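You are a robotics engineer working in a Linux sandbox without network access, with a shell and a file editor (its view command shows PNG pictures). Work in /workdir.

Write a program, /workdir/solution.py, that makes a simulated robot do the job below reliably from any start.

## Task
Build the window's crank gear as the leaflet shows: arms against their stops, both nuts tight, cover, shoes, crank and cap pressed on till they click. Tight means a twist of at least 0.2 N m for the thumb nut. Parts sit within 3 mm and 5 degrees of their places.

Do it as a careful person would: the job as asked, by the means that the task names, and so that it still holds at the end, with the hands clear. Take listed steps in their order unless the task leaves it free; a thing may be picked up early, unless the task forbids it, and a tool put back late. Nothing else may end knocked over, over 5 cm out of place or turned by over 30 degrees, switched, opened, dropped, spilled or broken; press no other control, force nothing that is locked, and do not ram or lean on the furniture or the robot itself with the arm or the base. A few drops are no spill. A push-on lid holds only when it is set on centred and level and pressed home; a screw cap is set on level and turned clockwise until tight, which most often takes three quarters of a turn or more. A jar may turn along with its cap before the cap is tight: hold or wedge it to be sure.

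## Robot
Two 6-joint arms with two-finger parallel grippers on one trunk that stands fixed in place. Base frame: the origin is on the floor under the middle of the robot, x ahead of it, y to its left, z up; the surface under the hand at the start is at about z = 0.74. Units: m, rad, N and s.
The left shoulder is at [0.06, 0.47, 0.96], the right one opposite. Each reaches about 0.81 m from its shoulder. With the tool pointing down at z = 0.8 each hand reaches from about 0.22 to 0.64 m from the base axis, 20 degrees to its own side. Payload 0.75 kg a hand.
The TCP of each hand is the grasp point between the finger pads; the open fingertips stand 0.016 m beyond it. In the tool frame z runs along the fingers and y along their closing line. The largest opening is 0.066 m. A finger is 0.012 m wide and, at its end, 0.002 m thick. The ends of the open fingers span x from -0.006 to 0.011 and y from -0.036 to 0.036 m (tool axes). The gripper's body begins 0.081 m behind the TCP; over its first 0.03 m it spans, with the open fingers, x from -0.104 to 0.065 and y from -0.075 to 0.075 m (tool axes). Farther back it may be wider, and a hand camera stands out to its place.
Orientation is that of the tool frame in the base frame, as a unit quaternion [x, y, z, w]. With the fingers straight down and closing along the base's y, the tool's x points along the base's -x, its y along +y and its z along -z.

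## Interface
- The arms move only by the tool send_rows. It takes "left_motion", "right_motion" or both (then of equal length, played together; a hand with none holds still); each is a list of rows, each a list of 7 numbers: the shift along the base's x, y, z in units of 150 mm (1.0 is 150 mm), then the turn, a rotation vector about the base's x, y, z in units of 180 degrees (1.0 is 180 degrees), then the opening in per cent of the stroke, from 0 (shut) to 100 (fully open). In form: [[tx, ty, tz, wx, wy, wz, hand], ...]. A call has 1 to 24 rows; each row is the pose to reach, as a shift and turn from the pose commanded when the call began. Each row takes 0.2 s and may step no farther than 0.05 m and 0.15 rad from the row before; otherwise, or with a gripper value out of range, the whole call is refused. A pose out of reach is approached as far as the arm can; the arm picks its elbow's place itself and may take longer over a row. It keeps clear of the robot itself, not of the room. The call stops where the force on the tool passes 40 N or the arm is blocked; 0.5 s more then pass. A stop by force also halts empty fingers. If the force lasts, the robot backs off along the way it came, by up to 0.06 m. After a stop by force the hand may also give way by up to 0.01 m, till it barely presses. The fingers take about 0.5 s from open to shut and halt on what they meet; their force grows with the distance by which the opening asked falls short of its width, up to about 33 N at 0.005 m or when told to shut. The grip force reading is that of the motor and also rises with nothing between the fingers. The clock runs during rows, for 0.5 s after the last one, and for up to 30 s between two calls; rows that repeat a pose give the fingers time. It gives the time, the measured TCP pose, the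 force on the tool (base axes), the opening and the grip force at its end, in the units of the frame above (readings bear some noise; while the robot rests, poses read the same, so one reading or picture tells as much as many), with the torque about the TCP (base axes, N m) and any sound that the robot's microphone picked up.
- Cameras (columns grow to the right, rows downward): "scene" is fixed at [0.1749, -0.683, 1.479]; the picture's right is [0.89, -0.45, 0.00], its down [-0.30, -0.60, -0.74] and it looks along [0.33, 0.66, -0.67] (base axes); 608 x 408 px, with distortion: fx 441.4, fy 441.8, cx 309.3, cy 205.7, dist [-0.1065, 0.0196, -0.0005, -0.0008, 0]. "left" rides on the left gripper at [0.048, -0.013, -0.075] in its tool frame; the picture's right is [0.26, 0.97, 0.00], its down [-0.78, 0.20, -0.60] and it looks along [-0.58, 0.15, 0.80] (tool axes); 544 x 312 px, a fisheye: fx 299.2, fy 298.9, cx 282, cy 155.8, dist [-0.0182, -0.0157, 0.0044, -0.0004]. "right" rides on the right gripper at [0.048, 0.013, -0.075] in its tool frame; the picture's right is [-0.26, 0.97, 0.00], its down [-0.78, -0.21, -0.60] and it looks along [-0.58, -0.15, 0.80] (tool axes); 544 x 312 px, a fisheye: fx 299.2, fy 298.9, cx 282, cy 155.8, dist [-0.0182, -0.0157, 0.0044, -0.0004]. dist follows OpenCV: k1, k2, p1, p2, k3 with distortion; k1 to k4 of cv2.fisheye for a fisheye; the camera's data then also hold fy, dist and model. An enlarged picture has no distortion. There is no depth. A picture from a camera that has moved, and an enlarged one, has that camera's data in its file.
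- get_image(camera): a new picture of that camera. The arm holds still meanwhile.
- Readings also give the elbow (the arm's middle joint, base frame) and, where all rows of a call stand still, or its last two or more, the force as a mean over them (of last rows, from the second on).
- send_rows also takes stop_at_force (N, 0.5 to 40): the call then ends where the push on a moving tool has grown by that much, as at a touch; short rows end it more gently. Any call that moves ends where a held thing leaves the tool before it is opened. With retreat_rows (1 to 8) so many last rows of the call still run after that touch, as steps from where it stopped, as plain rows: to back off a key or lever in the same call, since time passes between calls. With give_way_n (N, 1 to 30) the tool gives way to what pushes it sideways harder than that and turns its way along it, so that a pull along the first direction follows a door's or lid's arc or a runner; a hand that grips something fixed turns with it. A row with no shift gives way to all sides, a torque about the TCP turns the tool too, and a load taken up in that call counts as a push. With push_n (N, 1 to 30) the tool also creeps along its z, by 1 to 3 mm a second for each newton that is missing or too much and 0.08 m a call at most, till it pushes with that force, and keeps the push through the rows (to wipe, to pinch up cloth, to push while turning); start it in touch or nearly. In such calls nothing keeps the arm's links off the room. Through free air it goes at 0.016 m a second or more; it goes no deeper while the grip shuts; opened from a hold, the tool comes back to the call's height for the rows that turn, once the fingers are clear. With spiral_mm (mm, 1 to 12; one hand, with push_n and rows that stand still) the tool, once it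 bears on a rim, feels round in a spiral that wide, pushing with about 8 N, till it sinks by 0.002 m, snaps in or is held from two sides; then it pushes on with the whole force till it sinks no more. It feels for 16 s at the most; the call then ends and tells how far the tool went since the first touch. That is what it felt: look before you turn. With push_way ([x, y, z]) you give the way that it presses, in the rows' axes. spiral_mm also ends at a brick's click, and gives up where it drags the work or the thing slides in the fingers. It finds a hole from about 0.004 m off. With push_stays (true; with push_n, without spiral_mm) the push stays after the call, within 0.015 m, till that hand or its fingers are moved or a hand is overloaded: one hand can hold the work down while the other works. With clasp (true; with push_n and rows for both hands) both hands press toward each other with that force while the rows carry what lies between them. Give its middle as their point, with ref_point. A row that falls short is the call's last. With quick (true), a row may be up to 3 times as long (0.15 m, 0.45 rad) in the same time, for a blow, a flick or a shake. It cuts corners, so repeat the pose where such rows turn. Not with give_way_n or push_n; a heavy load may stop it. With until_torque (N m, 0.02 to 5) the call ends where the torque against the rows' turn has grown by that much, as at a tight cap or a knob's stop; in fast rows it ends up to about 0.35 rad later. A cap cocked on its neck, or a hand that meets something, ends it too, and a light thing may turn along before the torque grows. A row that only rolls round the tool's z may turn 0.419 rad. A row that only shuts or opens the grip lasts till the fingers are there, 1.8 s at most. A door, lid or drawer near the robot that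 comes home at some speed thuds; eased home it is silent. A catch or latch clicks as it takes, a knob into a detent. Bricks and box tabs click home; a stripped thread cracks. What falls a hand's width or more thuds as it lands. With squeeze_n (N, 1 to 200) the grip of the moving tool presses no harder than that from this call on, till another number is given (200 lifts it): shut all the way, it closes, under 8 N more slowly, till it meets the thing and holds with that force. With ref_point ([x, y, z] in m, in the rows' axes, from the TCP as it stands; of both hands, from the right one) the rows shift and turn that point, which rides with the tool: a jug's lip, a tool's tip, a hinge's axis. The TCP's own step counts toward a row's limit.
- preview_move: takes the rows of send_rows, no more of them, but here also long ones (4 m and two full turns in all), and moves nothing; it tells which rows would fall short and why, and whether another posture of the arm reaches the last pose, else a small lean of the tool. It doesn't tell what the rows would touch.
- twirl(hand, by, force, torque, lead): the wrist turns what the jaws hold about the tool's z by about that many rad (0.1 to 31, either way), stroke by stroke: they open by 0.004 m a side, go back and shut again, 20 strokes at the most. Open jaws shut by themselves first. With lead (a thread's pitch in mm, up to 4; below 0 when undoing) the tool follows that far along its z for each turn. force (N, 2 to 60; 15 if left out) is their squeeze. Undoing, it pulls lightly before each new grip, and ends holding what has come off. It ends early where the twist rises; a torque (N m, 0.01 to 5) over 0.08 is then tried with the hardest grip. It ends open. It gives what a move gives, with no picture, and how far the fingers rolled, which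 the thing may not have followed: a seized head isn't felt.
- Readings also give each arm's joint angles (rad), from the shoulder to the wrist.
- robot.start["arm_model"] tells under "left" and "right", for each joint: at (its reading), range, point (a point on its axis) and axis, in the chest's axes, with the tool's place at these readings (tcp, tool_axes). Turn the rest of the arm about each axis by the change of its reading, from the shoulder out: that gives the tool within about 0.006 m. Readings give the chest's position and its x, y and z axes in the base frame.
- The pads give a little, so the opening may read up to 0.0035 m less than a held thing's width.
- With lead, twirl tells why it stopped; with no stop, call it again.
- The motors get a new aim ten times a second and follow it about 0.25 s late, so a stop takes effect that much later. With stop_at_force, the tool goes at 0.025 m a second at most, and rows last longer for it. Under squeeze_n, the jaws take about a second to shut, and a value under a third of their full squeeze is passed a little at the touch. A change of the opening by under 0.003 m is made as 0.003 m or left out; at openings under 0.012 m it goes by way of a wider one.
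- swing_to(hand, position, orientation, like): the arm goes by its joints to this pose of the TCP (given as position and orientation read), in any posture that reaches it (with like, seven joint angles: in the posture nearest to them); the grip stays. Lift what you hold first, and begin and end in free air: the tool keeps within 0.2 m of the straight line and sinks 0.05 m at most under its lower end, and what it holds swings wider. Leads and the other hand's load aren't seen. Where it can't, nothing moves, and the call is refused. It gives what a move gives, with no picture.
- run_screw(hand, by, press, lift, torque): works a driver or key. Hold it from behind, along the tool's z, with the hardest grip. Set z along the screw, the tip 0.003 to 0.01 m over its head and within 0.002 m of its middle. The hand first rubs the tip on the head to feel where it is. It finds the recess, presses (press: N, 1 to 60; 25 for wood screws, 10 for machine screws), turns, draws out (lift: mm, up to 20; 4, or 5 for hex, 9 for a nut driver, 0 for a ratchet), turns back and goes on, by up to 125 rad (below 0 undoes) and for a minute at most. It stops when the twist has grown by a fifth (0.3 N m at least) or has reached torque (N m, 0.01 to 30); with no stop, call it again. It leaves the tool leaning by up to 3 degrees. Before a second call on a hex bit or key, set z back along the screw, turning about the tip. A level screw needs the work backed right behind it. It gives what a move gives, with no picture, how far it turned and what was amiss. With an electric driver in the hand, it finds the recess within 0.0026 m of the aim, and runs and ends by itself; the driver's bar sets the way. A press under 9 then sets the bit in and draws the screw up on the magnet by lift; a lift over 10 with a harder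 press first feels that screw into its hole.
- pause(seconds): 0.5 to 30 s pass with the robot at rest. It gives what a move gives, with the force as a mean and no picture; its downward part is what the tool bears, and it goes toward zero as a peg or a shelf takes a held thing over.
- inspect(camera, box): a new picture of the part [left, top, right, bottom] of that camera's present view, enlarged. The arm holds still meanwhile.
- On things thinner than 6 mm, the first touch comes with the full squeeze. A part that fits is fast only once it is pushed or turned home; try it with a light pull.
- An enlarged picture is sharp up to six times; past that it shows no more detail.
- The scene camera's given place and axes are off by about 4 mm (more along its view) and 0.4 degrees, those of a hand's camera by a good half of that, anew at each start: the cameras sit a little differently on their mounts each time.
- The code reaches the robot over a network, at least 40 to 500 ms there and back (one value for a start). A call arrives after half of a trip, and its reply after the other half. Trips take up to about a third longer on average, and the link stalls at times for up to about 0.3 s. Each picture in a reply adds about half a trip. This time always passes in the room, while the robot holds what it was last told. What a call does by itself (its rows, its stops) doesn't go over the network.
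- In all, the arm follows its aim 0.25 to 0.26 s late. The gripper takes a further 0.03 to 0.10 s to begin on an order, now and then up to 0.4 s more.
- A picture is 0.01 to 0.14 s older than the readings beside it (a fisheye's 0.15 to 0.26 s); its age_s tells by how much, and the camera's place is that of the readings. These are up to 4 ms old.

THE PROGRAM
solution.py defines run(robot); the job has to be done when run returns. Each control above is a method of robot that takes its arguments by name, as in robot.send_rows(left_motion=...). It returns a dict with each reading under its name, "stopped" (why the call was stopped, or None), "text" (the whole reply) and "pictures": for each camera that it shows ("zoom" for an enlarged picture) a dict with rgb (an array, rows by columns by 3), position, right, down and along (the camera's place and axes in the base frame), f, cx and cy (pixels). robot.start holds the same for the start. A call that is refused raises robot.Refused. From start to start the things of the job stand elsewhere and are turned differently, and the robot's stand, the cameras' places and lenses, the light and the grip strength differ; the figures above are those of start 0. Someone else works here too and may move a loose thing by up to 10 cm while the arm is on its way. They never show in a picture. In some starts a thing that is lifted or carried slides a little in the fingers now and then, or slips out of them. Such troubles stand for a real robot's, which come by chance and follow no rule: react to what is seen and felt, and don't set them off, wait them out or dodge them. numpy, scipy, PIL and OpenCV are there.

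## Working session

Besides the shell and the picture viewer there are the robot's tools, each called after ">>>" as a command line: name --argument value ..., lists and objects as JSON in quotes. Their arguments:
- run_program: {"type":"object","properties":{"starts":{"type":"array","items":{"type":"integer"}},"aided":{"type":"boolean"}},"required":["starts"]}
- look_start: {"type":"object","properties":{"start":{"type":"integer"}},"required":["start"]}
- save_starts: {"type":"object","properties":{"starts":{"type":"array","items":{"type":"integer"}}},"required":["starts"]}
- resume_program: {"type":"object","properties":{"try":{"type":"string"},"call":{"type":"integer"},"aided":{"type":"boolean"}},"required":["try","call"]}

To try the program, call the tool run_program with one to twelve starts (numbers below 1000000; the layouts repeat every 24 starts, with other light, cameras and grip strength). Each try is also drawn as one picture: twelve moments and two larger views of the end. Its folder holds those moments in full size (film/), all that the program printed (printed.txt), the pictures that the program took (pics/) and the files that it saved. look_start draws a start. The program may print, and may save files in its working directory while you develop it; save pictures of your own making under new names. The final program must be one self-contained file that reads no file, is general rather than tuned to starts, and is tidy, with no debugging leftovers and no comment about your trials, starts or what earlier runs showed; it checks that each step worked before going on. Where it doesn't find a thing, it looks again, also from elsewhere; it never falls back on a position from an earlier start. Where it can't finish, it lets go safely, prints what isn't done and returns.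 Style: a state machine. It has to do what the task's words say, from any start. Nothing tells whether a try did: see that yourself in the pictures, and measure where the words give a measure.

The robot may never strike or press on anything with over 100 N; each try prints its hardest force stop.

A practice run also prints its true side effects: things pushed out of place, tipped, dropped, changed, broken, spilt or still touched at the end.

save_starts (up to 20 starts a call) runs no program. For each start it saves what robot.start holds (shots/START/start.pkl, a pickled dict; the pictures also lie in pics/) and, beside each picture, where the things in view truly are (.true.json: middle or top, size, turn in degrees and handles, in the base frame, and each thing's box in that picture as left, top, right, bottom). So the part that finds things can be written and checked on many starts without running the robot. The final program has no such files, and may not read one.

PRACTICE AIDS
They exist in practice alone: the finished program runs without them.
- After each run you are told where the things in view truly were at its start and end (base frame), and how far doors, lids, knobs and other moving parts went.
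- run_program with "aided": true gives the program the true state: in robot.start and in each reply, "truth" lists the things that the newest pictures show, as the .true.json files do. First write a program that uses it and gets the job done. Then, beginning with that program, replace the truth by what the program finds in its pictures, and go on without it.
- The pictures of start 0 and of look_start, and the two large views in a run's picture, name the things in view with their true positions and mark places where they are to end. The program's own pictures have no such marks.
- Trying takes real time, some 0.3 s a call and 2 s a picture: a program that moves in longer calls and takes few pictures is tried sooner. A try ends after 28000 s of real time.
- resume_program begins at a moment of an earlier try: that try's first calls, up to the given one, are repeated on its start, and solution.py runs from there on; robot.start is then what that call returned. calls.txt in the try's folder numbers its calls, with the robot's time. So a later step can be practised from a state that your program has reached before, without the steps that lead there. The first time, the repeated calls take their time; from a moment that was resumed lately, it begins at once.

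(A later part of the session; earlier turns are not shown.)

```bash
cd /workdir; cat src/h_plan.py
```

```text
# ---------------------------------------------------------------- choosing grasps

LEANS = (-25, -10, 0, 10, 17, 24, 30, 35, 40, 45, 50)
NEVER = 1e3
DETOUR = 4.5


class Grasp:
    """The tool's pose on a part, the part's width between the fingers, and a price for using it.

    Only a firm grasp is good for fitting the part."""

    def __init__(self, kind, pose, width, play, price, firm=True):
        self.kind, self.pose, self.width, self.price, self.firm = kind, pose, width, price, firm
        self.opening, self.release = min(STROKE, width + 2 * play), min(STROKE, width + 2 * min(play, 0.004))
        self.leeway = np.array([4 if kind in (LEVER, PLATE, COVER) else 1.5, 2.2,
                                1.4 if kind in (LEVER, RING, BEARING) else 2]) * MM
        self.dip = 12 * MM * (kind is COVER)
        self.points = np.vstack([hand_points(width), hand_points(self.opening)[:FINGER_POINTS]])

    def fits(self):
        points = np.vstack([hand_points(self.opening), camera_points(1), camera_points(-1)])
        return self.kind.shape.distance(carry(self.pose, points)).min() > -0.2 * MM


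def grasps_at(kind, x, y, floor, width, headings=(0,), play=6, price=0.0, tip=TOE, leans=LEANS):
    """Grasps (mm, degrees) that close level through an upright line, with the fingertips just above a floor."""
    found = []
    for heading, lean in itertools.product(np.radians(headings), np.radians(leans)):
        axes = attitude(heading, lean)
        below = (tip @ axes.T)[2] - (hand_points(0)[:FINGER_POINTS] @ axes.T)[:, 2].min()
        pose = frame(np.array([x, y, floor]) * MM + below * UP - axes @ tip, axes)
        found.append(Grasp(kind, pose, width * MM, play * MM, price))
    return found


def tipping_grasps(kind, point, width, closing=(0, 1, 0), count=24):
    """Grasps (mm) from all round a closing line through a point, by which a part can be tipped over or upright."""
    found = []
    for angle in np.arange(count) * WHOLE / count:
        along = rot(angle * np.array(closing)) @ np.roll(closing, 1)
        axes = np.c_[np.cross(closing, along), closing, along]
        found.append(Grasp(kind, frame(np.array(point) * MM - axes @ (TOE - 3 * MM * UP), axes), width * MM, 5 * MM, 2, False))
    return found


def fitting(grasps):
    return [grasp for grasp in grasps if grasp.fits]


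@functools.cache
def grasps_of(kind):
    def rounded(floor, middle, width, play=6):
        return grasps_at(kind, 0, 0, floor, width, play=play) + tipping_grasps(kind, (0, 0, middle), width)

    both, phases = (0, 180), np.arange(0, 45, 7.5)
    return fitting({
        BEARING: lambda: rounded(5, 7, 16),
        BUSHING: lambda: rounded(6, 11, 15),
        RING: lambda: rounded(0.8, 6, 25.9),
        NUT: lambda: rounded(3.5, 7, 24.9),
        COLLAR: lambda: rounded(4.5, 7.3, 23.7, 4.5),
        SHOE: lambda: rounded(3, 7, 18),
        CAP: lambda: rounded(1.5, 5.5, 22.2),
        LEVER: lambda: [g for x in (36, 55, 75) for g in grasps_at(kind, x, 0, 4.4, 8, both, 4, (x - 36) / 20)]
        + [g for s in (1, -1) for g in grasps_at(kind, -1.9, -2.3 * s, 2, 46.4, np.add(both, 140.6 * s), 4, 6)],
        SPINDLE: lambda: grasps_at(kind, 0, 0, 36, 9.9, phases)
        + grasps_at(kind, 0, 0, 42, 9.9, [22.5], price=4, leans=(-44, -47, -50, -53))
        + tipping_grasps(kind, (0, 0, 34), 9.9, rot_z(np.pi / 8)[:, 1]),
        PLATE: lambda: grasps_at(kind, 21, -18.4, 7, 37, (90, -90), 4) + grasps_at(kind, 21, -18.4, 7, 6.2, both, price=4),
        COVER: lambda: [g for x in (-20, 0, 20) for g in grasps_at(kind, x, -11.4, 13, 59, both, price=abs(x) / 20)],
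        CRANK: lambda: grasps_at(kind, 0, 0, 2.5, 24, np.add.outer(both, np.arange(-30, 31, 15)).ravel())
        + [g for s in (1, -1) for g in tipping_grasps(kind, (KNOB, 0, 23), 17, (s, 0, 0), 48)
           + tipping_grasps(kind, (30, 0, 4), 7.2, (0, 0, s))],
    }[kind]())


@functools.cache
def presses_of(kind):
    """Poses of the fingertips on top of a part, for pressing it home."""
    around, edge = np.arange(0, 360, 15), np.array([9, 0, 16]) * MM
    floor, width, headings = {SHOE: (14, 0, [0]), CAP: (13.5, 0, [0]), CRANK: (15.2, 13, around)}[kind]
    return fitting(grasps_at(kind, 0, 0, floor, width, headings, 0, tip=edge))


@functools.cache
def nudges_of(kind):
    """Grasps by which a fitted part can be turned where it is."""
    if kind in (LEVER, CRANK):
        x, floor, width = (ARM_PIN, 6, 5.6) if kind is LEVER else (KNOB, 17, 17)
        return fitting(grasps_at(kind, x, 0, floor, width, np.arange(0, 360, 15), 5))
    return [grasp for grasp in grasps_of(kind) if grasp.firm]


class Terrain:
    """How high things stand on the table, grown sideways by several margins.

    The boards are the leaning leaflets of this station and of its neighbours."""

    MARGINS = ((1.5, NEVER), (3, 4), (6, 1), (10, 0.3))
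    STAND = Shape(Prism(box(-278, -233, 7, 53), 0, 30))
    SLOPE = np.array([(x, y - 3, 1.75 * y) for y in range(0, 130, 2) for x in range(-214, 215, 2)]) * MM

    def __init__(self, jig, board, parts):
        self.jig = jig.pose
        heights = self.relief([carry(jig.pose, self.STAND.cloud), *(part.cloud for part in (jig, *parts))])
        self.floor = np.maximum(cv2.morphologyEx(heights, cv2.MORPH_CLOSE, np.ones((3, 3))), TABLE)
        boards = [board, *(jig.pose @ frame([x, 0.14, 0]) for x in (-0.603, 0.577))]
        heights = np.maximum(heights, self.relief([carry(pose, self.SLOPE) for pose in boards]))
        self.heights = [cv2.dilate(heights, cv2.getStructuringElement(cv2.MORPH_ELLIPSE, (int(2 * margin) | 1,) * 2))
                        for margin, _ in self.MARGINS]
        self.wide = cv2.dilate(self.heights[-1], np.ones((21, 21)))

    def relief(self, clouds):
        points, heights = np.vstack(clouds), np.zeros(((BENCH[1] - BENCH[0]) / MM).astype(int) + 1, np.float32)
        np.maximum.at(heights, self.cells(points), (points[:, 2] + 0.5 * MM).astype(np.float32))
        return heights

    @staticmethod
    def cells(points):
        spots = ((np.clip(points[..., :2], *BENCH) - BENCH[0]) / MM).astype(int)
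        return spots[..., 0], spots[..., 1]

    def walls(self, points):
        """How high the things of the stations on either side may stand at these points."""
        x, y, _ = np.moveaxis(carry(inverse(self.jig), points), -1, 0)
        return TABLE + np.clip(3 * (np.abs(x) - 0.31), 0, np.where(y > -0.125, 0.12, 0.065)) * (y < 0.115)

    def ground(self, points):
        """The heights at which these points can be carried."""
        return np.clip(np.maximum(self.wide[self.cells(points)], self.walls(points)) + 0.016, TABLE + 0.029, TABLE + 0.14)

    def crowding(self, points):
        """A price for how near the points come to things."""
        cells, z = self.cells(points), points[..., 2]
        price = NEVER * ((z.min(-1) < TABLE - 0.5 * MM) | near_body(points))
        for heights, (_, toll) in zip(self.heights, self.MARGINS):
            price = np.maximum(price, toll * (z < heights[cells]).any(-1))
        return price + np.maximum(self.walls(points) - z, 0).max(-1) / 0.015

    def cuts(self, lines):
        """Whether something stands in these lines of sight."""
        return (lines[..., 2] < self.heights[-1][self.cells(lines)]).any(-1)

    def clearance(self, points):
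        return (points[:, 2] - self.floor[self.cells(points)]).min()

    def levels(self, region):
        """The heights within a region on which something could have come to lie, each with the box round it."""
        (i0, i1), (j0, j1) = self.cells(region)
        floor = self.floor[i0:i1, j0:j1]
        steps = np.ceil((floor - TABLE - 1e-3) / 0.009)
        for step in np.unique(steps[steps > 0]):
            cells = np.argwhere(steps == step)
            if len(cells) > 150:
                yield np.median(floor[steps == step]), BENCH[0] + (np.array([cells.min(0), cells.max(0)]) + [i0, j0]) * MM

    def rooms(self, places, radius):
        """At which of these places a thing of a radius could lie, and at which it could lean against something."""
        around, cells, level = np.ones((2 * int(0.7 * radius / MM) + 1,) * 2), self.cells(places), places[..., 2]
        low, high = (spread_out(self.floor, around)[cells] - level for spread_out in (cv2.erode, cv2.dilate))
        return (low < 0.005) & (high > -0.005), (low < 0.005) & (high > 0.003) & (high - low > 0.003)

    def settled(self, part, eye):
        """The part as it would come to rest on what is under it, keeping its place as seen from the eye."""
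        slopes = np.array(list(itertools.product(np.arange(-0.4, 0.41, 0.025), repeat=2)))
        pose, shape = part.pose, part.kind.shape
        for _ in range(2):
            points, centre = carry(pose, shape.sample), carry(pose, shape.cloud.mean(0))
            lifts = (self.floor[self.cells(points)] - points[:, 2] - slopes @ (points - centre)[:, :2].T).max(1)
            best = np.argmin(lifts + 0.003 * norm(slopes))
            shift = (eye - centre) * lifts[best] / (eye[2] - centre[2])
            pose = frame(centre + shift, rot([slopes[best, 1], -slopes[best, 0], 0])) @ frame(-centre) @ pose
        return Part(part.kind, pose, part.merit)


def strain(q):
    """A price for postures in which the arm moves unevenly or nears a joint's end."""
    price = (np.maximum(1.05 - q[..., 2], 0) / 0.27) ** 2 + (q[..., 3] / 1.3) ** 2 + (q[..., 5] / 2.3) ** 4
    for excess, scale in ((0.75 - q[..., 2], 0.12), (q[..., 2] - 2.2, 0.3), (0.55 - q[..., 4], 0.2), (q[..., 1] - 1.14, 0.04)):
        price += (np.maximum(excess, 0) / scale) ** 2
    return np.where(usable(q), price, NEVER)


def lean_of(tools):
    return np.arctan2(-tools[..., 2, 0], -tools[..., 2, 2])


def tool_prices(arms, tools, grasp, terrain, headroom):
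    """For each arm, the price of having the tool at each of these poses and of coming down to it."""
    prices = np.full((len(arms), len(tools)), NEVER)
    down = np.flatnonzero((tools[:, 2, 2] < -0.55) & (np.abs(tools[:, 2, 1]) < 0.45))
    if len(down):
        T, lean = tools[down], lean_of(tools[down])
        above = T + headroom * np.outer([0, 0, 1, 0], [0, 0, 0, 1])
        prices[:, down] = [np.maximum(strain(arm.joints(T)), 0.6 * strain(arm.joints(above))) for arm in arms]
        prices[:, down] += 0.5 * (((lean - 0.15) / 0.6) ** 2 + (lean < -0.05)) + (np.maximum(lean - 0.6, 0) / 0.17) ** 2
        prices[:, down] += 4 * np.abs(T[:, 2, 1])
    reached = np.flatnonzero(prices.min(0) < NEVER / 2)
    if len(reached):
        axes, places = np.swapaxes(tools[reached, :3, :3], 1, 2), tools[reached, None, :3, 3]
        crowding = terrain.crowding(grasp.points @ axes + places)
        for row, arm in zip(prices, arms):
            sight = np.outer([0.85, 0.7, 0.55, 0.4], arm.mount[:3, 3]) @ axes + places
            row[reached] += np.maximum(crowding, terrain.crowding(arm.camera @ axes + places)) + 3 * terrain.cuts(sight)
    return prices


class Holds:
    """For each arm and grasp, the price of holding a part at a pose, and the best turn of the part for it."""

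    def __init__(self, arms, grasps, pose, terrain, headroom=0.04):
        self.arms, self.grasps, posed = arms, grasps, pose @ grasps[0].kind.turns
        prices = np.stack([tool_prices(arms, posed @ g.pose, g, terrain, headroom) + g.price / 2 for g in grasps], 1)
        self.prices, self.poses = prices.min(2), posed[prices.argmin(2)]

    def to(self, goal, tolls=0):
        """The cheapest carry from this pose to that of other holds."""
        prices = self.prices + goal.prices + tolls
        best = np.unravel_index(prices.argmin(), prices.shape)
        return Move(self.arms[best[0]], self.grasps[best[1]], self.poses[best], goal.poses[best], prices[best])


class Move:
    """One carry: which arm takes the part by which grasp, and the part's pose before and after.

    One that ends on the mat has a rest: the pose in which the part will lie once it is let go."""

    def __init__(self, arm, grasp, start, goal, price):
        self.arm, self.grasp, self.start, self.goal, self.price, self.rest = arm, grasp, start, goal, price, None


def free_spots(kind, way, terrain, shunned):
    """Frames on the mat in front of the jig where a part could be set down this way, away from the shunned places."""
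    spots, period = [], kind.period_at(way)
    for x, y, yaw in np.random.default_rng(0).uniform([-0.22, -0.235, 0], [0.22, -0.065, period], (1500, 3)):
        spot = terrain.jig @ frame([x, y, 0], rot_z(yaw)) @ frame(-carry(way, kind.shape.middle) * [1, 1, 0])
        points = carry(spot @ way, kind.shape.sample)
        across, along, _ = carry(inverse(terrain.jig), points).T
        if (along.min() > -0.255 and np.abs(across).max() < 0.27 and not terrain.heights[-1][terrain.cells(points)].any()
                and all(norm(points - place).min() > 0.09 for place in shunned)):
            spots.append(spot)
            if len(spots) == (60 if period else 30):
                break
    return spots


def route(part, start, goal, terrain, tolls, shunned=()):
    """The first of the carries that take a part from its holds to those of its seat, and the price of them all.

    That carry ends on the mat where the part has to be turned, tipped, handed to the other arm or taken from a shunned place."""
    def stop(spot, landing, rest):
        arrival = Holds(start.arms, start.grasps, spot @ landing, terrain)
        return arrival, arrival if rest is landing else Holds(start.arms, start.grasps, spot @ rest, terrain), spot @ rest

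    kind, move = part.kind, start.to(goal, tolls)
    if not shunned and move.price < DETOUR + 1.5:
        return move, move.price
    ways = [kind.rests[:1] * 2] if part.pose[2, 2] > 0.95 else zip(kind.landings, kind.rests)
    stops = [stop(spot, *way) for way in ways for spot in free_spots(kind, way[0], terrain, shunned)]
    nodes = [(start, start, None), *stops, (goal, goal, None)]
    arrivals, departures = (np.array([node[k].prices.ravel() for node in nodes]) for k in (0, 1))
    hops = np.array([(arrivals + row).min(1) for row in departures + np.ravel(tolls)]) + DETOUR
    hops[:, 1:-1] += [3 * DETOUR * (kind is SPINDLE and rest[2, 2] > 0.95) for _, _, rest in stops]
    hops[0, -1] += NEVER * bool(shunned)
    totals, onward = dijkstra(hops.T, indices=len(nodes) - 1, return_predecessors=True)
    move = start.to(nodes[onward[0]][0], tolls)
    move.rest = nodes[onward[0]][2]
    return move, totals[0] - DETOUR


# ---------------------------------------------------------------- the leaflet

class Seat:
    """A part's place in the jig (mm, degrees) and how it gets there.

    The part engages at each of its gates above its place, and the fingers can bring it down to drop above it.
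    Its guide is the seat of the loose part that it goes onto, with the point on that part at which they first meet.
    It is fast when it needs no more pressing or screwing, and done when it has also been seen in its place."""

    def __init__(self, kind, place, z, gates, drop=0, yaw=0, guide=None):
        self.kind, self.pose = kind, frame(np.array([*place, z]) * MM, rot_z(np.radians(yaw)))
        self.gates, self.drop, self.guide = np.array(gates) * MM, drop * MM, guide
        self.part, self.fast, self.done, self.presses = None, kind not in (NUT, *SNAPS), False, 0


def mirrored(place):
    return -place[0], place[1]


def leaflet():
    """The seats in the order of the leaflet."""
    pivots, posts, pins = ((p, mirrored(p)) for p in (PIVOT, POST, (PIVOT[0] + ARM_PIN, STOPPED)))
    levers = [Seat(LEVER, pivots[0], 24, [15.5], yaw=0.3), Seat(LEVER, pivots[1], 24, [15.5], yaw=179.7)]
    spindle = Seat(SPINDLE, BORE, 14, [10], yaw=71.5)
    top = (spindle, (0, 0, 72))
    crank = Seat(CRANK, BORE, 74, [12], yaw=29.5, guide=top)
    return [Seat(BEARING, BORE, 12, [10], 5), *(Seat(BUSHING, p, 22, [23.5]) for p in pivots),
            *levers,
            *(Seat(RING, p, 32, [7.5], 1) for p in pivots), spindle,
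            Seat(PLATE, (0, 0), 41.2, [44.8, 16.8], guide=top),
            *(Seat(NUT, p, 46, [12]) for p in posts), Seat(COLLAR, BORE, 41, [45, 5], 2, guide=top),
            Seat(COVER, (0, 0), 46, [18], guide=top),
            *(Seat(SHOE, p, 28, [9.3], guide=(lever, (ARM_PIN, 0, 13))) for p, lever in zip(pins, levers)),
            crank,
            Seat(CAP, BORE, 89.2, [5.8], guide=(crank, (0, 0, 21)))]
```

```bash
cd /workdir; cat src/j_handling.py
```

```text
# ---------------------------------------------------------------- taking and placing

class Search:
    """Where a hole may be, along and across the tool's heading, after the tries that missed it."""

    def __init__(self):
        ticks = np.arange(-5, 5.1, 0.25) * MM
        self.spots = np.stack(np.meshgrid(ticks, ticks), -1).reshape(-1, 2)
        self.chances = (1 + norm(self.spots / [0.7 * MM, 0.4 * MM]) ** 2 / 4) ** -3

    def miss(self, track):
        track = np.vstack([np.linspace(a, b, 6) for a, b in zip(track, track[1:] + track[-1:])])
        self.chances *= 1 - 0.8 * np.exp(-(norm(self.spots[:, None] - track).min(1) / (0.55 * MM)) ** 4)

    def best(self):
        return self.spots[cv2.GaussianBlur(self.chances.reshape(41, 41), (0, 0), 3, sigmaY=2).argmax()]


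class Handler(Cell):
    """Takes parts up and puts them down, by the eye in the hand.

    The part in the hand has a pose in the camera's frame: as it was grasped, and as it was last seen."""

    def __init__(self, robot):
        super().__init__(robot)
        self.part, self.grasp, self.grasped, self.seen, self.clarity = None, None, None, None, 0

    @property
    def held(self):
        """The held part's pose in the tool's frame."""
        return self.busy.eye() @ self.seen

    def carried(self, q=None):
        return self.busy.tool(q) @ self.held

    def tool_for(self, pose):
        return pose @ inverse(self.held)

    def reach(self, part, move):
        """Brings the fingers to a part that lies where it was last seen. Gives the pose in which they find it."""
        def look():
            view = arm.picture()
            fit = locate([view], kind.shape, move.start, part.doubt(0.002, 0.02), self.others(part))
            note("take", view, [(kind, fit.pose)], score=fit.score, twist=fit.twist, swell=fit.swell)  # dev
            if fit.score < 0.4:
                self.phantoms.append(part)
                raise Setback(f"the {kind.name} is not under the hand")
            return fit.pose

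        arm, grasp, kind = move.arm, move.grasp, part.kind
        self.engage(arm)
        tool, ground, hand = move.start @ grasp.pose, self.terrain(part).ground, np.vstack([grasp.points, arm.camera])
        clear = max(0, part.points[:, 2].max() - carry(tool, hand)[:, 2].min()) + 0.008
        for back in np.arange(0.035, 0.15, 0.01):
            before = raised(tool, clear + 0.005) @ frame([0, 0, -back])
            points = carry(before, hand)
            if (points[:, 2] > ground(points) - 0.01).all():
                break
        arm.travel(arm.joints(before), grasp.opening)
        arm.travel(arm.joints(raised(look() @ grasp.pose, clear)), ground=lambda points: ground(points) - 0.01)
        pose, blocked = look(), 0
        for leeway in (1, 1, 1.2, 1.5, 2):
            miss = arm.land(raised(pose @ grasp.pose, grasp.dip))
            blocked += miss[2] > 5 * MM
            if blocked == 2:
                break
            if grasp.dip and abs(miss[:3] @ tool[:3, 1]) < 2 * MM:
                arm.glide(pose @ grasp.pose, stride=0.004)
            pose = look()
            miss = gap(arm.tool(), pose @ grasp.pose)[:3] @ rot_z(heading_of(tool))
            note("landed", miss=miss)  # dev
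            if (np.abs(miss) < leeway * grasp.leeway).all():
                return pose
        raise Setback(f"the fingers do not get to the {kind.name}")

    def grab(self, part, move):
        """Closes the fingers on a part."""
        arm, grasp = move.arm, move.grasp
        pose = self.reach(part, move)
        self.upset.add(part.kind)
        arm.grip(0)
        note("closed", width=arm.width, want=grasp.width)  # dev
        if not -4.5 * MM < arm.width - grasp.width < 1.5 * MM or arm.width < 1 * MM:
            raise Setback(f"the fingers missed the {part.kind.name}")
        tool = arm.tool()
        part.pose = frame(tool[:3, 1] * (inverse(grasp.pose) - inverse(tool) @ pose)[1, 3]) @ pose
        self.part, self.grasp, self.clarity = part, grasp, 0.7
        self.seen = self.grasped = inverse(tool @ arm.eye()) @ part.pose
        arm.load, arm.girth, arm.clicks = carry(self.held, part.kind.shape.sample), max(1 * MM, arm.width - 3 * MM), 0

    def take(self, part, move):
        self.grab(part, move)
        move.arm.glide(raised(move.arm.tool(), 0.02), stride=0.01)
        self.study(move.arm.picture())

    def study(self, view):
        """Finds how the part sits in the fingers: as it was grasped, or else as it has slid or pivoted since."""
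        kind, tool = self.part.kind, self.busy.tool(view.q)
        guess, toe, axes = view.pose @ self.grasped, carry(tool, TOE), np.kron(np.eye(2), tool[:3, :3])
        tight = spreads(*[0.0005] * 3, 0.012, 0.012, 0.015 if kind.period_at(guess) else 1e-4)
        loose = axes @ spreads(0.003, 0.0005, 0.003, 0.03, 0.08, 0.03) @ axes.T
        fit = locate([view], kind.shape, guess, tight, pivot=toe)
        tilts = [0] if fit.score > self.clarity - 0.1 else np.arange(-0.6, 0.7, 0.2)
        slid = max((locate([view], kind.shape, about(toe, tilt * tool[:3, 1]) @ guess, loose, pivot=toe) for tilt in tilts),
                   key=lambda f: f.score)
        note("study", view, [(kind, (slid if slid.score > fit.score + 0.08 else fit).pose)], score=fit.score, twist=fit.twist, lscore=slid.score, SLID=gap(slid.pose, guess) if slid.score > fit.score + 0.08 else None, width=self.busy.width)  # dev
        if slid.score > fit.score + 0.08:
            fit, self.grasped = slid, inverse(view.pose) @ slid.pose
        if fit.score < 0.35:
            raise Setback(f"the {kind.name} does not sit in the fingers as it should")
        self.seen, self.part.pose, self.clarity = inverse(view.pose) @ fit.pose, fit.pose, fit.score
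        self.busy.load = carry(self.held, kind.shape.sample)

    def bearings(self, view=None):
        """Takes a picture at the jig, for the arm's errors and for the part in the hand."""
        arm = self.busy
        view = view or arm.picture()
        if self.part:
            self.part.pose = view.pose @ self.seen
        fit = arm.sight(view, *self.jig.body, self.bodies())
        note("sight", view, [(JIG, self.jig.pose)], **(dict(score=fit.score, twist=fit.twist, count=fit.count) if fit else {}))  # dev
        if self.part:
            self.study(view)
        return view

    def entry(self, seat, views, before):
        """How far the way into a seat lies to its side, where the part goes onto a loose one."""
        under, point = seat.guide[0], np.array(seat.guide[1]) * MM
        guide, lever = under.part, under.kind is LEVER
        doubt = level_doubt(3e-4, 3e-4, *((0.003, 0.015) if lever else (0.02, 0.03)))
        foot = guide.pose[:3, 3] - UP * (0.05 if guide.kind is CRANK else 0)
        fit = locate(views, guide.kind.shape, guide.pose, doubt, self.others(guide), foot)
        aside = carry(fit.pose, point) - (self.jig.pose @ (seat if lever else under).pose)[:3, 3]
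        note("guide", views[-1], [(guide.kind, fit.pose)], score=fit.score, twist=fit.twist, count=fit.count, aside=aside)  # dev
        return aside * [1, 1, 0] if fit.score > 0.4 else before

    def descend(self, goal, depth):
        """Lowers the held part along the upright through a pose until it is held up. Gives its height over the pose."""
        arm, before = self.busy, np.inf
        for _ in range(30):
            planned, height = (self.carried(q)[2, 3] - goal[2, 3] for q in (arm.plan, arm.q))
            note("down", planned=planned, off=np.r_[(self.carried()[:3, 3] - goal[:3, 3]) @ rot_z(heading_of(arm.tool())), gap(self.carried(), goal)[3:]], force=arm.force)  # dev
            if height - planned > (3.5 * MM if before - height < 1.2 * MM else 7 * MM) or planned < depth + 0.3 * MM:
                return height
            before = height
            arm.glide(self.tool_for(raised(goal, max(planned - 3.5 * MM, depth))), stride=0.003)
        raise Setback(f"the {self.part.kind.name} cannot be lowered")

    def peck(self, goal, gate, search):
        """Sets the part on the rim just short of the likeliest spot and slides it across. True if it sinks in."""
        arm, turn = self.busy, rot_z(heading_of(self.tool_for(goal)))
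        spot, track = search.best(), []
        arm.land(self.tool_for(frame(turn @ [spot[0] - 0.5 * MM, spot[1], gate + 1 * MM]) @ goal), 0.008)
        for ahead, below in np.array([(-0.5, 2.5), (0, 4.5), (1.5, 5), (3, 5), (4.5, 5)]) * MM:
            track.append((self.carried()[:3, 3] - goal[:3, 3]) @ turn)
            arm.glide(self.tool_for(frame(turn @ [spot[0] + ahead, spot[1], gate - below]) @ goal), stride=0.002)
            place = (self.carried()[:3, 3] - goal[:3, 3]) @ turn
            note("peck", spot=spot, was=track[-1] - [0, 0, gate], now=place - [0, 0, gate], force=arm.force)  # dev
            if place[2] < gate - 2.2 * MM:
                return True
            if place[0] > spot[0] + 1.5 * MM:
                break
        search.miss([p[:2] for p in (*track, place)])
        return False

    def thread(self, seat, goal, gate, depth, views):
        """Brings the held part through one gate and on to a depth, feeling for the hole wherever it is held up."""
        arm, kind, search, aside = self.busy, seat.kind, Search(), np.zeros(3)
        for twist in 2 * (0, 0, 0.1, -0.1, 0):
            aim, guided = goal @ frame(axes=rot_z(twist * (kind is SPINDLE))), seat.guide and gate == seat.gates[0]
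            if guided:
                arm.glide(self.tool_for(frame(aside + UP * (gate + 0.013)) @ aim), stride=0.01)
            views.append(self.bearings())
            aside = self.entry(seat, views, aside) if guided else np.zeros(3)
            if self.peck(frame(aside) @ aim, gate, search):
                if not guided or kind is SHOE:
                    aim = frame([*self.carried()[:2, 3], aim[2, 3]], aim[:3, :3])
                height = self.descend(aim, depth)
                if height < max(depth + 4 * MM, seat.drop + 2.5 * MM, 10.5 * MM * (not seat.fast)):
                    return height
                if height < gate - 4 * MM:
                    search, gate = Search(), height
            views = []
        raise Setback(f"the {kind.name} does not go in")

    def insert(self, seat, goal):
        """Carries the held part to its seat and brings it down there. Gives the height at which it comes to rest."""
        arm = self.busy
        arm.travel(arm.joints(self.tool_for(raised(goal, seat.gates[0] + 0.026))), ground=self.terrain(self.part).ground)
        views = [self.bearings()]
        if not seat.guide:
            arm.glide(self.tool_for(raised(goal, seat.gates[0] + 0.013)), stride=0.015)
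        for gate, depth in zip(seat.gates, [*(seat.gates[1:] + 0.011), seat.drop - 6 * MM]):
            height = self.thread(seat, goal, gate, depth, views)
        return height

    def drop_load(self):
        """Notes that the hand no longer holds the part."""
        self.part.pose = self.carried()
        self.part, self.busy.load, self.busy.girth = None, np.empty((0, 3)), -np.inf

    def withdraw(self, part, opening):
        """Stops pushing, sets the fingers and lifts them clear of a part."""
        arm = self.busy
        arm.ease()
        clear = part.points[:, 2].max() - arm.lowest(arm.q) + 0.008
        arm.glide(raised(arm.tool(), max(clear, 0.008)), opening=opening, stride=0.01)

    def let_go(self):
        part = self.part
        self.drop_load()
        self.withdraw(part, self.grasp.release)

    def set_down(self, goal, rest):
        """Carries the held part to a free place and sets it down there, so that it comes to lie as at a rest."""
        arm, part = self.busy, self.part
        arm.travel(arm.joints(self.tool_for(raised(goal, 0.018))), ground=self.terrain(part).ground)
        self.study(arm.picture())
        arm.land(self.tool_for(raised(goal, 2 * MM)), 0.008)
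        if self.descend(goal, -4 * MM) > 5 * MM:
            raise Setback(f"something lies where the {part.kind.name} was to be set down")
        self.let_go()
        part.pose = frame([*part.pose[:2, 3], rest[2, 3]], rest[:3, :3])

    def put_back(self, tool):
        """Lowers the held part under a pose of the tool until it is held up, and lets it go whatever happens."""
        arm = self.busy
        with contextlib.suppress(Setback):
            arm.travel(arm.joints(raised(tool, 0.02)), ground=self.terrain(self.part).ground)
        with contextlib.suppress(Setback):
            self.descend(self.carried(arm.plan), TABLE - 0.006 - arm.lowest(arm.plan))
        self.let_go()


# ---------------------------------------------------------------- making fast

PITCH, THREAD = 1.25 * MM, 7.5 * MM      # a thumb nut starts so high over its seat
SNUG, TIGHT = 0.15, 0.3                  # N m beyond the arm's own friction


class Fitter(Handler):
    """Checks, presses, screws and aligns the parts that are on the jig."""

    def examine(self, part, doubt, pivot, near=False):
        """Where a part on the jig is within a doubt, seen from where the hand is or else from a new viewpoint; or None."""
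        for swing in (None, 0, 0.6, -0.6)[not near:]:
            view = self.busy.picture() if swing is None else self.view_of(part.middle, 0.2, 0.2, swing)
            if view:
                fit = locate([self.bearings(view)], *part.body, doubt, self.others(part), pivot)
                misfit = colour_misfit([view], Part(part.kind, fit.pose))
                note("check", view, [(part.kind, fit.pose)], score=fit.score, twist=fit.twist, misfit=misfit)  # dev
                if fit.score > 0.45 and not 4 < misfit < np.inf:
                    return fit.pose
        return None

    def swing_of(self, seat, pose):
        """The pivot of a toothed arm, its shoe or the crank, and the turn about it that is missing at this pose."""
        here = inverse(self.jig.pose) @ pose
        if seat.kind is CRANK:
            return (self.jig.pose @ seat.pose)[:3, 3], wrap(yaw_of(seat.pose) - yaw_of(here))
        lever = seat if seat.kind is LEVER else seat.guide[0]
        end = carry(here, [ARM_PIN * MM * (seat is lever), 0, 0])
        return (self.jig.pose @ lever.pose)[:3, 3], np.sign(end[0]) * (STOPPED - end[1] / MM) / ARM_PIN

    def swing(self, seat):
        """Turns the crank in the hand the way it should point, or a toothed arm till it bears on its stop."""
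        arm = self.busy
        arm.ease()
        pivot, turn = self.swing_of(seat, self.carried())
        if seat.kind is not CRANK:
            turn -= np.sign(seat.pose[0, 3]) * np.radians(1.3)
        arm.glide(about(pivot, turn * UP) @ arm.tool(), stride=0.001)
        note("swing", turn=float(turn), left=float(self.swing_of(seat, self.carried())[1]))  # dev

    def snap(self, goal):
        """Presses the held part home where it stands."""
        self.busy.press(self.tool_for(frame(self.carried()[:3, 3], goal[:3, :3])), (8, 11, 14, 16))

    def snap_centred(self, goal):
        """Presses home a held part that has play and clicks only in the middle, setting it there anew for each try."""
        arm, aim = self.busy, raised(goal, 1 * MM)
        for leeway in (1 * MM, 0, 0, 0):
            for _ in range(4):
                if arm.clicks or norm(gap(self.carried(), aim) * [1, 1, 0.3, 0, 0, 0.05]) < leeway:
                    break
                arm.land(self.tool_for(aim), 0.004)
                note("centre", off=gap(self.carried(), goal))  # dev
                leeway = max(leeway + 0.2 * MM, 1 * MM)
            arm.press(self.tool_for(frame([*aim[:2, 3], self.carried()[2, 3]], aim[:3, :3])), (8, 11, 14, 17, 20))
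            if arm.clicks or arm.pops:
                break
            aside = np.clip(-0.5 * gap(self.carried(), goal)[:2], -0.7 * MM, 0.7 * MM)
            aim = frame([*aside, 1 * MM]) @ goal
            self.study(arm.picture())

    def press_home(self, part, move):
        """Presses on a part with the fingertips. True if it clicks."""
        arm = move.arm
        pose = self.reach(part, move)
        arm.clicks = 0
        arm.press(pose @ move.grasp.pose, (5, 10, 15, 19, 23, 27, 31, 35))
        arm.glide(raised(arm.tool(), 0.02), stride=0.01)
        return arm.clicks > 0

    def strokes(self, nut, counts):
        """The move and the falling headings with which a nut is best turned, in strokes of about so many tenths of a rad."""
        terrain, headings, found = self.terrain(nut), -np.arange(-np.pi, np.pi, 0.1), []
        poses = np.array([frame(nut.pose[:3, 3], rot_z(heading)) for heading in headings])
        for grasp in nudges_of(NUT):
            for arm, prices in zip(self.arms, tool_prices(self.arms, poses @ grasp.pose, grasp, terrain, 0.01)):
                for count in counts:
                    runs = np.lib.stride_tricks.sliding_window_view(prices, count)
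                    totals = runs.mean(1) + 0.3 * runs.max(1) + (80 + 70 * lean_of(grasp.pose) ** 2) / count
                    first = totals.argmin()
                    move = Move(arm, grasp, poses[first], None, totals[first] + (arm is not self.busy))
                    found.append((move, headings[first:first + count]))
        move, headings = min(found, key=lambda entry: entry[0].price)
        note("range", side=move.arm.side, lo=float(headings[-1]), hi=float(headings[0]), lean=float(np.degrees(lean_of(move.grasp.pose))), price=float(move.price))  # dev
        if move.price > NEVER / 4:
            raise Setback("the fingers have no room to turn the thumb nut")
        return move, headings

    def turn(self, nut, grasp, first, last, opening):
        """Sets the fingers and takes them round a nut from one heading to another.

        Gives the twist that the arm then feels, or None where the stroke was cut short."""
        arm, place = self.busy, nut.pose[:3, 3]
        headings = np.linspace(first, last, 2 + int(abs(first - last) / 0.05))
        went = arm.follow([arm.joints(frame(place, rot_z(heading)) @ grasp.pose) for heading in headings], opening)
        twist = arm.torque[2] + np.cross(arm.tool()[:3, 3] - place, arm.force)[2]
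        note("turn", to=float(last), off=gap(arm.tool(), arm.tool(arm.plan))[[0, 1, 2, 5]], twist=float(twist), tq=float(arm.torque[2]), f=arm.force, width=arm.width)  # dev
        if opening == 0 and abs(arm.width - grasp.width) > 4.5 * MM:
            raise Setback("the fingers lost the thumb nut")
        if opening > 0 and not went:
            raise Setback("the open fingers do not get round the thumb nut")
        return twist if went else None

    def turn_back(self, nut, grasp, last, first):
        """Opens the fingers and takes them back round a nut for a new stroke."""
        self.turn(nut, grasp, last, first, grasp.release)
        start = frame(nut.pose[:3, 3], rot_z(first)) @ grasp.pose
        if norm(gap(self.busy.tool(), start)[:3]) > 2.5 * MM:
            self.busy.land(start, 0.004)

    def gauge(self, nut, goal):
        """How high a nut stands over its seat, as a new picture shows it."""
        view = self.bearings()
        fit = locate([view], *nut.body, level_doubt(3e-4, 0.002, 0.005, 1e-4), self.others(nut))
        note("height", view, [(nut.kind, fit.pose)], score=fit.score, twist=fit.twist, height=fit.pose[2, 3] - goal[2, 3])  # dev
        if fit.score < 0.4:
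            raise Setback("the thumb nut is not between the fingers")
        nut.pose = raised(goal, fit.pose[2, 3] - goal[2, 3])
        return fit.pose[2, 3] - goal[2, 3]

    def run_down(self, nut, goal):
        """Turns a nut down its thread in long strokes until it nearly bears."""
        move, headings = self.strokes(nut, (28, 24, 20, 16, 12, 8))
        self.reach(nut, move)
        height = self.gauge(nut, goal)
        for _ in range(12):
            before = height
            for _ in range(3):
                span = min(headings[0] - headings[-1], WHOLE * (height - 0.4 * MM) / PITCH)
                if span > 0.3:
                    self.turn(nut, move.grasp, headings[0], headings[0] - span, 0)
                    height -= PITCH * span / WHOLE
                    nut.pose = raised(goal, height)
                    self.turn_back(nut, move.grasp, headings[0] - span, headings[0])
            expected, height = before - height, self.gauge(nut, goal)
            if height < 0.7 * MM:
                return self.withdraw(nut, move.grasp.release)
            if before - height < 0.3 * expected - 0.2 * MM:
                break
        raise Setback("the thumb nut does not go down its thread")

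    def tighten(self, nut, goal):
        """Turns a nut in short steps until it is tight, or is snug and the fingers slide round it again and again."""
        move, headings = self.strokes(nut, (13,))
        marks, grasp = headings[::3], move.grasp
        self.reach(nut, move)
        self.gauge(nut, goal)
        friction = [self.turn(nut, grasp, a, b, grasp.release) for a, b in zip(marks, marks[1:])]
        last, peaks_felt = marks[-1], []
        for _ in range(12):
            self.turn_back(nut, grasp, last, marks[0])
            twists = [0]
            for first, last, idle in zip(marks, marks[1:], friction):
                twist = self.turn(nut, grasp, first, last, 0)
                twists.append(0 if twist is None else twist - idle)
                if twist is None or twists[-1] > TIGHT or twists[-2] > SNUG:
                    break
            note("tighten", twists=[round(float(t), 2) for t in twists[1:]])  # dev
            peaks_felt.append(max(twists))
            if peaks_felt[-1] > TIGHT or sum(peak > SNUG for peak in peaks_felt) == 4:
                self.busy.ease()
                self.busy.grip(grasp.release)
                if self.gauge(nut, goal) > 0.7 * MM:
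                    break
                return self.withdraw(nut, grasp.release)
        raise Setback("the thumb nut does not get tight")
```

```bash
cd /workdir; cat src/k_job.py
```

```text
# ---------------------------------------------------------------- the job

SWEEP = [(x, y, 0) for x in (-0.27, -0.09, 0.09, 0.27) for y in (-0.17, 0, 0.13)]
SIDES = [(0, 0), (-0.2, 0.7), (-0.2, -0.7)]         # lean and swing of the hand for looking at a place
PATIENCE = 8                            # setbacks that one seat may cost


class Job(Fitter):
    """The state machine: each state does one thing and returns the next.

    Leads are places to look at for missing parts, and finds are what may be such parts.
    Suspects are seats whose parts may have been turned, and unsure ones those whose snaps may have popped open.
    Tolls make a grasp dearer each time it fails."""

    def __init__(self, robot):
        super().__init__(robot)
        self.seats, self.seat, self.chosen, self.move, self.shunned = leaflet(), None, None, None, []
        self.finds, self.leads, self.surveyed = [], [], False
        self.suspects, self.askew, self.unsure, self.popped = [], set(), [], 0
        self.tolls, self.setbacks, self.nudges = collections.Counter(), collections.Counter(), collections.Counter()

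    def run(self):
        state = self.begin
        while state:
            checkpoint(self, state)  # dev
            try:
                state = state()
            except Setback as trouble:
                print(trouble)
                note("SETBACK", text=str(trouble))  # dev
                self.setbacks[self.seat] += 1
                state = self.recover if self.setbacks[self.seat] < PATIENCE + 4 else self.report

    def holds(self, grasps, pose, *without):
        return Holds(self.arms, grasps, pose, self.terrain(*without))

    def seat_holds(self, seat, *without):
        """The holds for fitting a part, where an awkward posture weighs more than elsewhere."""
        pose, headroom = raised(self.jig.pose @ seat.pose, seat.drop), max(0.04, seat.gates[0] + 0.015)
        holds = Holds(self.arms, grasps_of(seat.kind), pose, self.terrain(*without), headroom)
        holds.prices = 1.5 * holds.prices + [0 if grasp.firm else NEVER for grasp in holds.grasps]
        return holds

    def tolls_on(self, grasps):
        return np.array([[self.tolls[arm, grasp] + 0.7 * (arm is not self.busy) for grasp in grasps] for arm in self.arms])

    def best_hold(self, grasps, part):
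        """The best way to get at a part without moving it."""
        holds = self.holds(grasps, part.pose, part)
        self.move = holds.to(holds, self.tolls_on(grasps))
        if self.move.price > NEVER:
            raise Setback(f"the fingers have no room at the {part.kind.name}")
        return self.move

    def plan_carry(self, part, *shunned):
        """Plans the next carry of a part: toward its seat, or else just away from some places. False if there is none."""
        seat = self.seat if part.kind is self.seat.kind else next(s for s in self.seats if s.kind is part.kind and not s.part)
        start = self.holds(grasps_of(part.kind), part.pose, part)
        tolls, self.chosen, self.shunned = self.tolls_on(start.grasps), part, shunned
        self.move, price = route(part, start, self.seat_holds(seat, part), self.terrain(part), tolls, shunned)
        return price < NEVER / 2

    def in_the_way(self, part):
        """The loose parts that make it hard to get at this one."""
        def price(*without):
            return self.holds(grasps_of(part.kind), part.pose, part, *without).prices.min()

        near, dear = [p for p in self.parts if p is not part and not p.seat and norm(p.points - part.middle).min() < 0.15], price()
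        return [p for p in near if dear > 2 * DETOUR and price(p) < dear - DETOUR * (4 if p.kind is SPINDLE else 1.5)]

    def shut_in(self):
        """The loose parts that will be hard to get at once the parts before them have been fitted."""
        found = []
        for part in self.parts:
            if part.seat or part.kind is self.seat.kind or carry(inverse(self.jig.pose), part.middle)[1] < -0.12:
                continue
            before = list(itertools.takewhile(lambda seat: seat.kind is not part.kind, self.seats))
            later = [p for p in self.parts if p is not part and all(seat.kind is not p.kind for seat in before)]
            then = Terrain(self.jig, self.board, later + [Part(seat.kind, self.jig.pose @ seat.pose) for seat in before])
            prices = [Holds(self.arms, grasps_of(part.kind), part.pose, terrain).prices.min()
                      for terrain in (self.terrain(part), then)]
            if prices[1] > prices[0] + DETOUR:
                found.append(part)
        return found

    def forget(self, part):
        """Takes a part off the list, to be looked for anew."""
        if part.seat:
            part.seat.part = None
        self.parts.remove(part)
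        place = np.r_[part.middle[:2], TABLE + 0.01]
        self.finds, self.leads, self.surveyed = [], [(place, *side) for side in SIDES], False

    def settle(self):
        """Takes the chosen part to be on its seat, until that has been checked."""
        part, seat = self.chosen, self.seat
        part.seat, seat.part, seat.presses = seat, part, 0
        seat.fast |= part.kind in SNAPS and self.busy.clicks > 0
        part.pose = raised(self.move.goal, THREAD * (part.kind is NUT) - seat.drop)

    def suspect_turning(self):
        self.suspects = [seat for kind in (CRANK, SHOE) for seat in self.seats if seat.kind is kind and seat.done]

    # ------------------------------------------------------------ states

    def begin(self):
        for arm in self.arms:
            arm.wake()
            arm.park()
        return self.survey

    def survey(self):
        """Looks over the whole bench from the scene camera."""
        self.rest()
        plan = self.overview()
        if not self.jig:
            self.find_jig(plan)
            self.find_board()
        side = SIDES[int(self.setbacks[self.seat]) % len(SIDES)]
        self.finds, self.surveyed = self.find_parts(plan)[:5], True
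        self.leads = [(place, *side) for place in carry(self.jig.pose, SWEEP)]
        note("survey", n=len(self.parts))  # dev
        return self.choose

    def search(self):
        """Follows a lead with a hand's camera."""
        place, lean, swing = self.leads.pop(0)
        view = self.view_of(place, 0.25, lean, swing)
        self.finds = self.scan(view, place) if view else []
        return self.choose

    def verify(self):
        """Looks at the likeliest find from another side, and round about it if it proves false."""
        find = self.finds.pop(0)
        view = self.view_on(find)
        if view and self.spot(find, view) and self.may_lie(find):
            self.parts.append(find)
        else:
            self.phantoms.append(find)
            self.finds += self.scan(view, find.middle) if view else []
        self.finds = self.credible(self.finds, 0.4)[:4]
        return self.choose

    def choose(self):
        """Decides what comes next."""
        self.chosen = self.move = None
        if self.setbacks[self.seat] >= PATIENCE:
            return self.finish
        if not self.jig or self.missing() and (self.finds or self.leads or not self.surveyed):
            return self.verify if self.finds else self.search if self.leads else self.survey
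        for arm in (arm for arm in self.arms if arm.pops):
            arm.pops, self.popped = 0, self.popped + arm.pops
            self.unsure = 2 * [seat for seat in self.seats if seat.kind in SNAPS and seat.fast]
        if self.popped and self.unsure:
            return self.secure
        unchecked = [seat for seat in self.seats if seat.part and not seat.done]
        if unchecked:
            self.seat = unchecked[0]
            return self.check
        if self.suspects:
            return self.align
        return self.pick if any(not seat.done for seat in self.seats) else self.finish

    def pick(self):
        """Picks the next seat, the harder of a pair first, and the part to be moved for it."""
        def price(part, seat):
            start, goal = starts[part], goals[seat]
            on_jig = part.points[:, 2].min() > TABLE + 0.005
            return min(start.to(goal).price, start.prices.min() + goal.prices.min() + DETOUR) - 100 * on_jig

        self.seat = next(seat for seat in self.seats if not seat.done)
        kind = self.seat.kind
        if self.setbacks[self.seat] < 3 and any(self.plan_carry(part, part.middle) for part in self.shut_in()):
            return self.look
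        starts = {p: self.holds(grasps_of(kind), p.pose, p) for p in self.parts if p.kind is kind and not p.seat}
        if not starts:
            self.surveyed = False
            self.upset.add(kind)
            raise Setback(f"no {kind.name} is to be seen")
        goals = {seat: self.seat_holds(seat, *starts) for seat in self.seats if seat.kind is kind and not seat.done}
        seats = sorted(goals, key=lambda seat: -goals[seat].prices.min())
        parts = min(itertools.permutations(starts), key=lambda order: price(order[0], seats[0]) / 5 + sum(map(price, order, seats)))
        self.seat = seats[0]
        for part in parts:
            if any(self.plan_carry(other, part.middle) for other in self.in_the_way(part)) or self.plan_carry(part):
                return self.look
        self.chosen, self.move = parts[0], None
        raise Setback(f"there is no way to take the {kind.name} to its place")

    def look(self):
        """Looks at the chosen part from near by, and plans its carry anew."""
        part = self.chosen
        self.engage(self.move.arm)
        view = self.view_on(part)
        if view and not self.spot(part, view):
            self.phantoms.append(part)
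            raise Setback(f"the {part.kind.name} is not where it was")
        gone = self.review(view, part.middle, part) if view else []
        for other in gone:
            self.forget(other)
        self.setbacks[self.seat] += 0.4 * len(gone)
        if gone or not self.plan_carry(part, *self.shunned):
            return self.choose
        note("=====", kind=part.kind.name, moves=[(self.move.arm.side, round(float(self.move.price), 1))] + [('mat', 0)] * (self.move.rest is not None), lean=float(np.degrees(lean_of(self.move.start @ self.move.grasp.pose))))  # dev
        return self.fetch

    def fetch(self):
        self.take(self.chosen, self.move)
        return self.fit if self.move.rest is None else self.hand_on

    def hand_on(self):
        """Sets the part down on the mat, to be taken anew."""
        self.set_down(self.move.goal, self.move.rest)
        self.setbacks[self.seat] += 0.4
        return self.choose

    def fit(self):
        """Puts the held part on its seat. One that snaps on is pressed while it is still in the fingers."""
        seat, arm = self.seat, self.busy
        goal = raised(self.move.goal, -seat.drop)
        if self.insert(seat, goal) < 3 * MM and seat.kind is NUT:
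            raise Setback("the thumb nut missed its thread")
        self.settle()
        if seat.kind in SNAPS:
            (self.snap_centred if seat.kind is COVER else self.snap)(goal)
        if seat.kind is LEVER or seat.kind is SHOE and arm.clicks:
            self.swing(seat)
        self.let_go()
        self.settle()
        return self.choose

    def check(self):
        """Looks whether the part sits where it should, and whether it still has to be made fast."""
        seat, part, kind = self.seat, self.seat.part, self.seat.kind
        self.chosen, self.move, goal = part, None, self.jig.pose @ seat.pose
        doubt = level_doubt(0.0004, 0.002, 0.015, 0.04 if kind.period else 1e-4)
        doubt[:3, :3] += (0.002 * (kind is SHOE)) ** 2 * np.outer(goal[:3, 1], goal[:3, 1])
        near = self.busy and norm(self.busy.tool()[:3, 3] - part.middle) < 0.09
        pose = self.examine(part, doubt, part.pose[:3, 3] - UP * (0.05 if kind in (CRANK, CAP) else 0), near)
        locked = seat.fast and kind in (NUT, *SNAPS)
        if pose is None and not locked:
            self.forget(part)
            raise Setback(f"the {kind.name} is not on its seat")
        pose = goal if pose is None else pose
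        height = pose[2, 3] - goal[2, 3]
        if not seat.fast and kind is not COVER and seat.presses < 2:
            part.pose = raised(goal, height) if kind is NUT else pose
            return self.screw if kind is NUT else self.press
        if not seat.fast or height > 2.2 * MM and not locked:
            print(f"the {kind.name} is not home and has to be set on again")
            part.pose, part.seat, seat.part = pose, None, None
            self.setbacks[seat] += 1
            return self.choose
        part.pose = frame([*(pose if kind is SHOE else goal)[:2, 3], goal[2, 3]], rot_z(yaw_of(pose)))
        seat.done = True
        if kind in (CRANK, CAP):
            self.suspect_turning()
        return self.choose

    def screw(self):
        nut, goal = self.seat.part, self.jig.pose @ self.seat.pose
        if nut.pose[2, 3] > goal[2, 3] + 0.7 * MM:
            self.run_down(nut, goal)
        self.tighten(nut, goal)
        self.seat.fast = True
        return self.check

    def press(self):
        seat = self.seat
        seat.presses += 1
        seat.fast = self.press_home(seat.part, self.best_hold(presses_of(seat.kind), seat.part))
        if not seat.fast:
            raise Setback(f"the {seat.kind.name} does not click")
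        seat.part.pose = frame([*seat.part.pose[:2, 3], (self.jig.pose @ seat.pose)[2, 3]], seat.part.pose[:3, :3])
        return self.check

    def secure(self):
        """Presses anew on the next of the parts whose snaps may have popped open."""
        self.seat = seat = self.unsure.pop(0)
        self.chosen = part = seat.part
        self.setbacks[seat] += 0.5
        self.suspect_turning()
        if seat.kind is COVER:
            self.grab(part, self.best_hold(grasps_of(COVER), part))
            self.snap_centred(self.jig.pose @ seat.pose)
            self.let_go()
        else:
            self.press_home(part, self.best_hold(presses_of(seat.kind), part))
        self.popped -= self.busy.clicks > 0
        return self.choose

    def align(self):
        """Sees to it that the crank points as shown, or that a toothed arm is against its stop."""
        self.seat = seat = self.suspects[0]
        self.chosen = part = seat.part
        pivot, _ = self.swing_of(seat, part.pose)
        pose = self.examine(part, level_doubt(6e-4, 6e-4, 0.01, 0.06 if part.kind is CRANK else 0.03), pivot)
        part.pose = part.pose if pose is None else pose
        note("align", kind=part.kind.name, turn=float(self.swing_of(seat, part.pose)[1]), seen=pose is not None)  # dev
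        if pose is not None and abs(self.swing_of(seat, pose)[1]) < (0.035 if part.kind is CRANK else 0.012):
            self.askew.discard(self.suspects.pop(0))
        elif pose is None or self.nudges[seat] >= 4:
            self.askew.add(self.suspects.pop(0))
        else:
            self.nudges[seat] += 1
            self.grab(part, self.best_hold(nudges_of(part.kind), part))
            self.swing(seat)
            self.let_go()
        return self.choose

    def recover(self):
        """Frees the hand, and gives up what is no longer known."""
        arm, move, part, seat = self.busy, self.move, self.chosen, self.seat
        if self.part and not part.seat:
            if seat.kind in (LEVER, SPINDLE, SHOE) and self.setbacks[seat] > 1:
                self.suspects = [s for s in self.seats if s.kind is LEVER and s.done
                                 and not any(t.part and t.guide and t.guide[0] is s for t in self.seats)]
            if arm.width >= arm.girth:
                self.put_back(move.start @ move.grasp.pose)
            elif move.rest is None and norm((self.carried() - move.goal)[:2, 3]) < 0.012:
                self.drop_load()
                self.settle()
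        if self.part:
            self.drop_load()
            if part.seat and not part.seat.done:
                self.settle()
        if move:
            self.tolls[move.arm, move.grasp] += 2
        if part in self.parts and not part.seat:
            self.forget(part)
            if move and move.rest is not None:
                self.leads.insert(1, (move.rest[:3, 3], *SIDES[0]))
        if arm:
            arm.ease()
            arm.glide(raised(arm.tool(), 0.01), opening=min(STROKE, arm.width + 0.008), stride=0.01)
        return self.choose

    def finish(self):
        self.rest()
        return self.report

    def report(self):
        undone = [seat.kind.name for seat in self.seats if not seat.done or seat in self.askew]
        undone += ["a snap that popped open"] * self.popped
        print("Not done: " + ", ".join(undone) if undone else "The crank gear is built.")


def run(robot):
    return devrun(Rec(robot))  # dev
    Job(robot).run()
```

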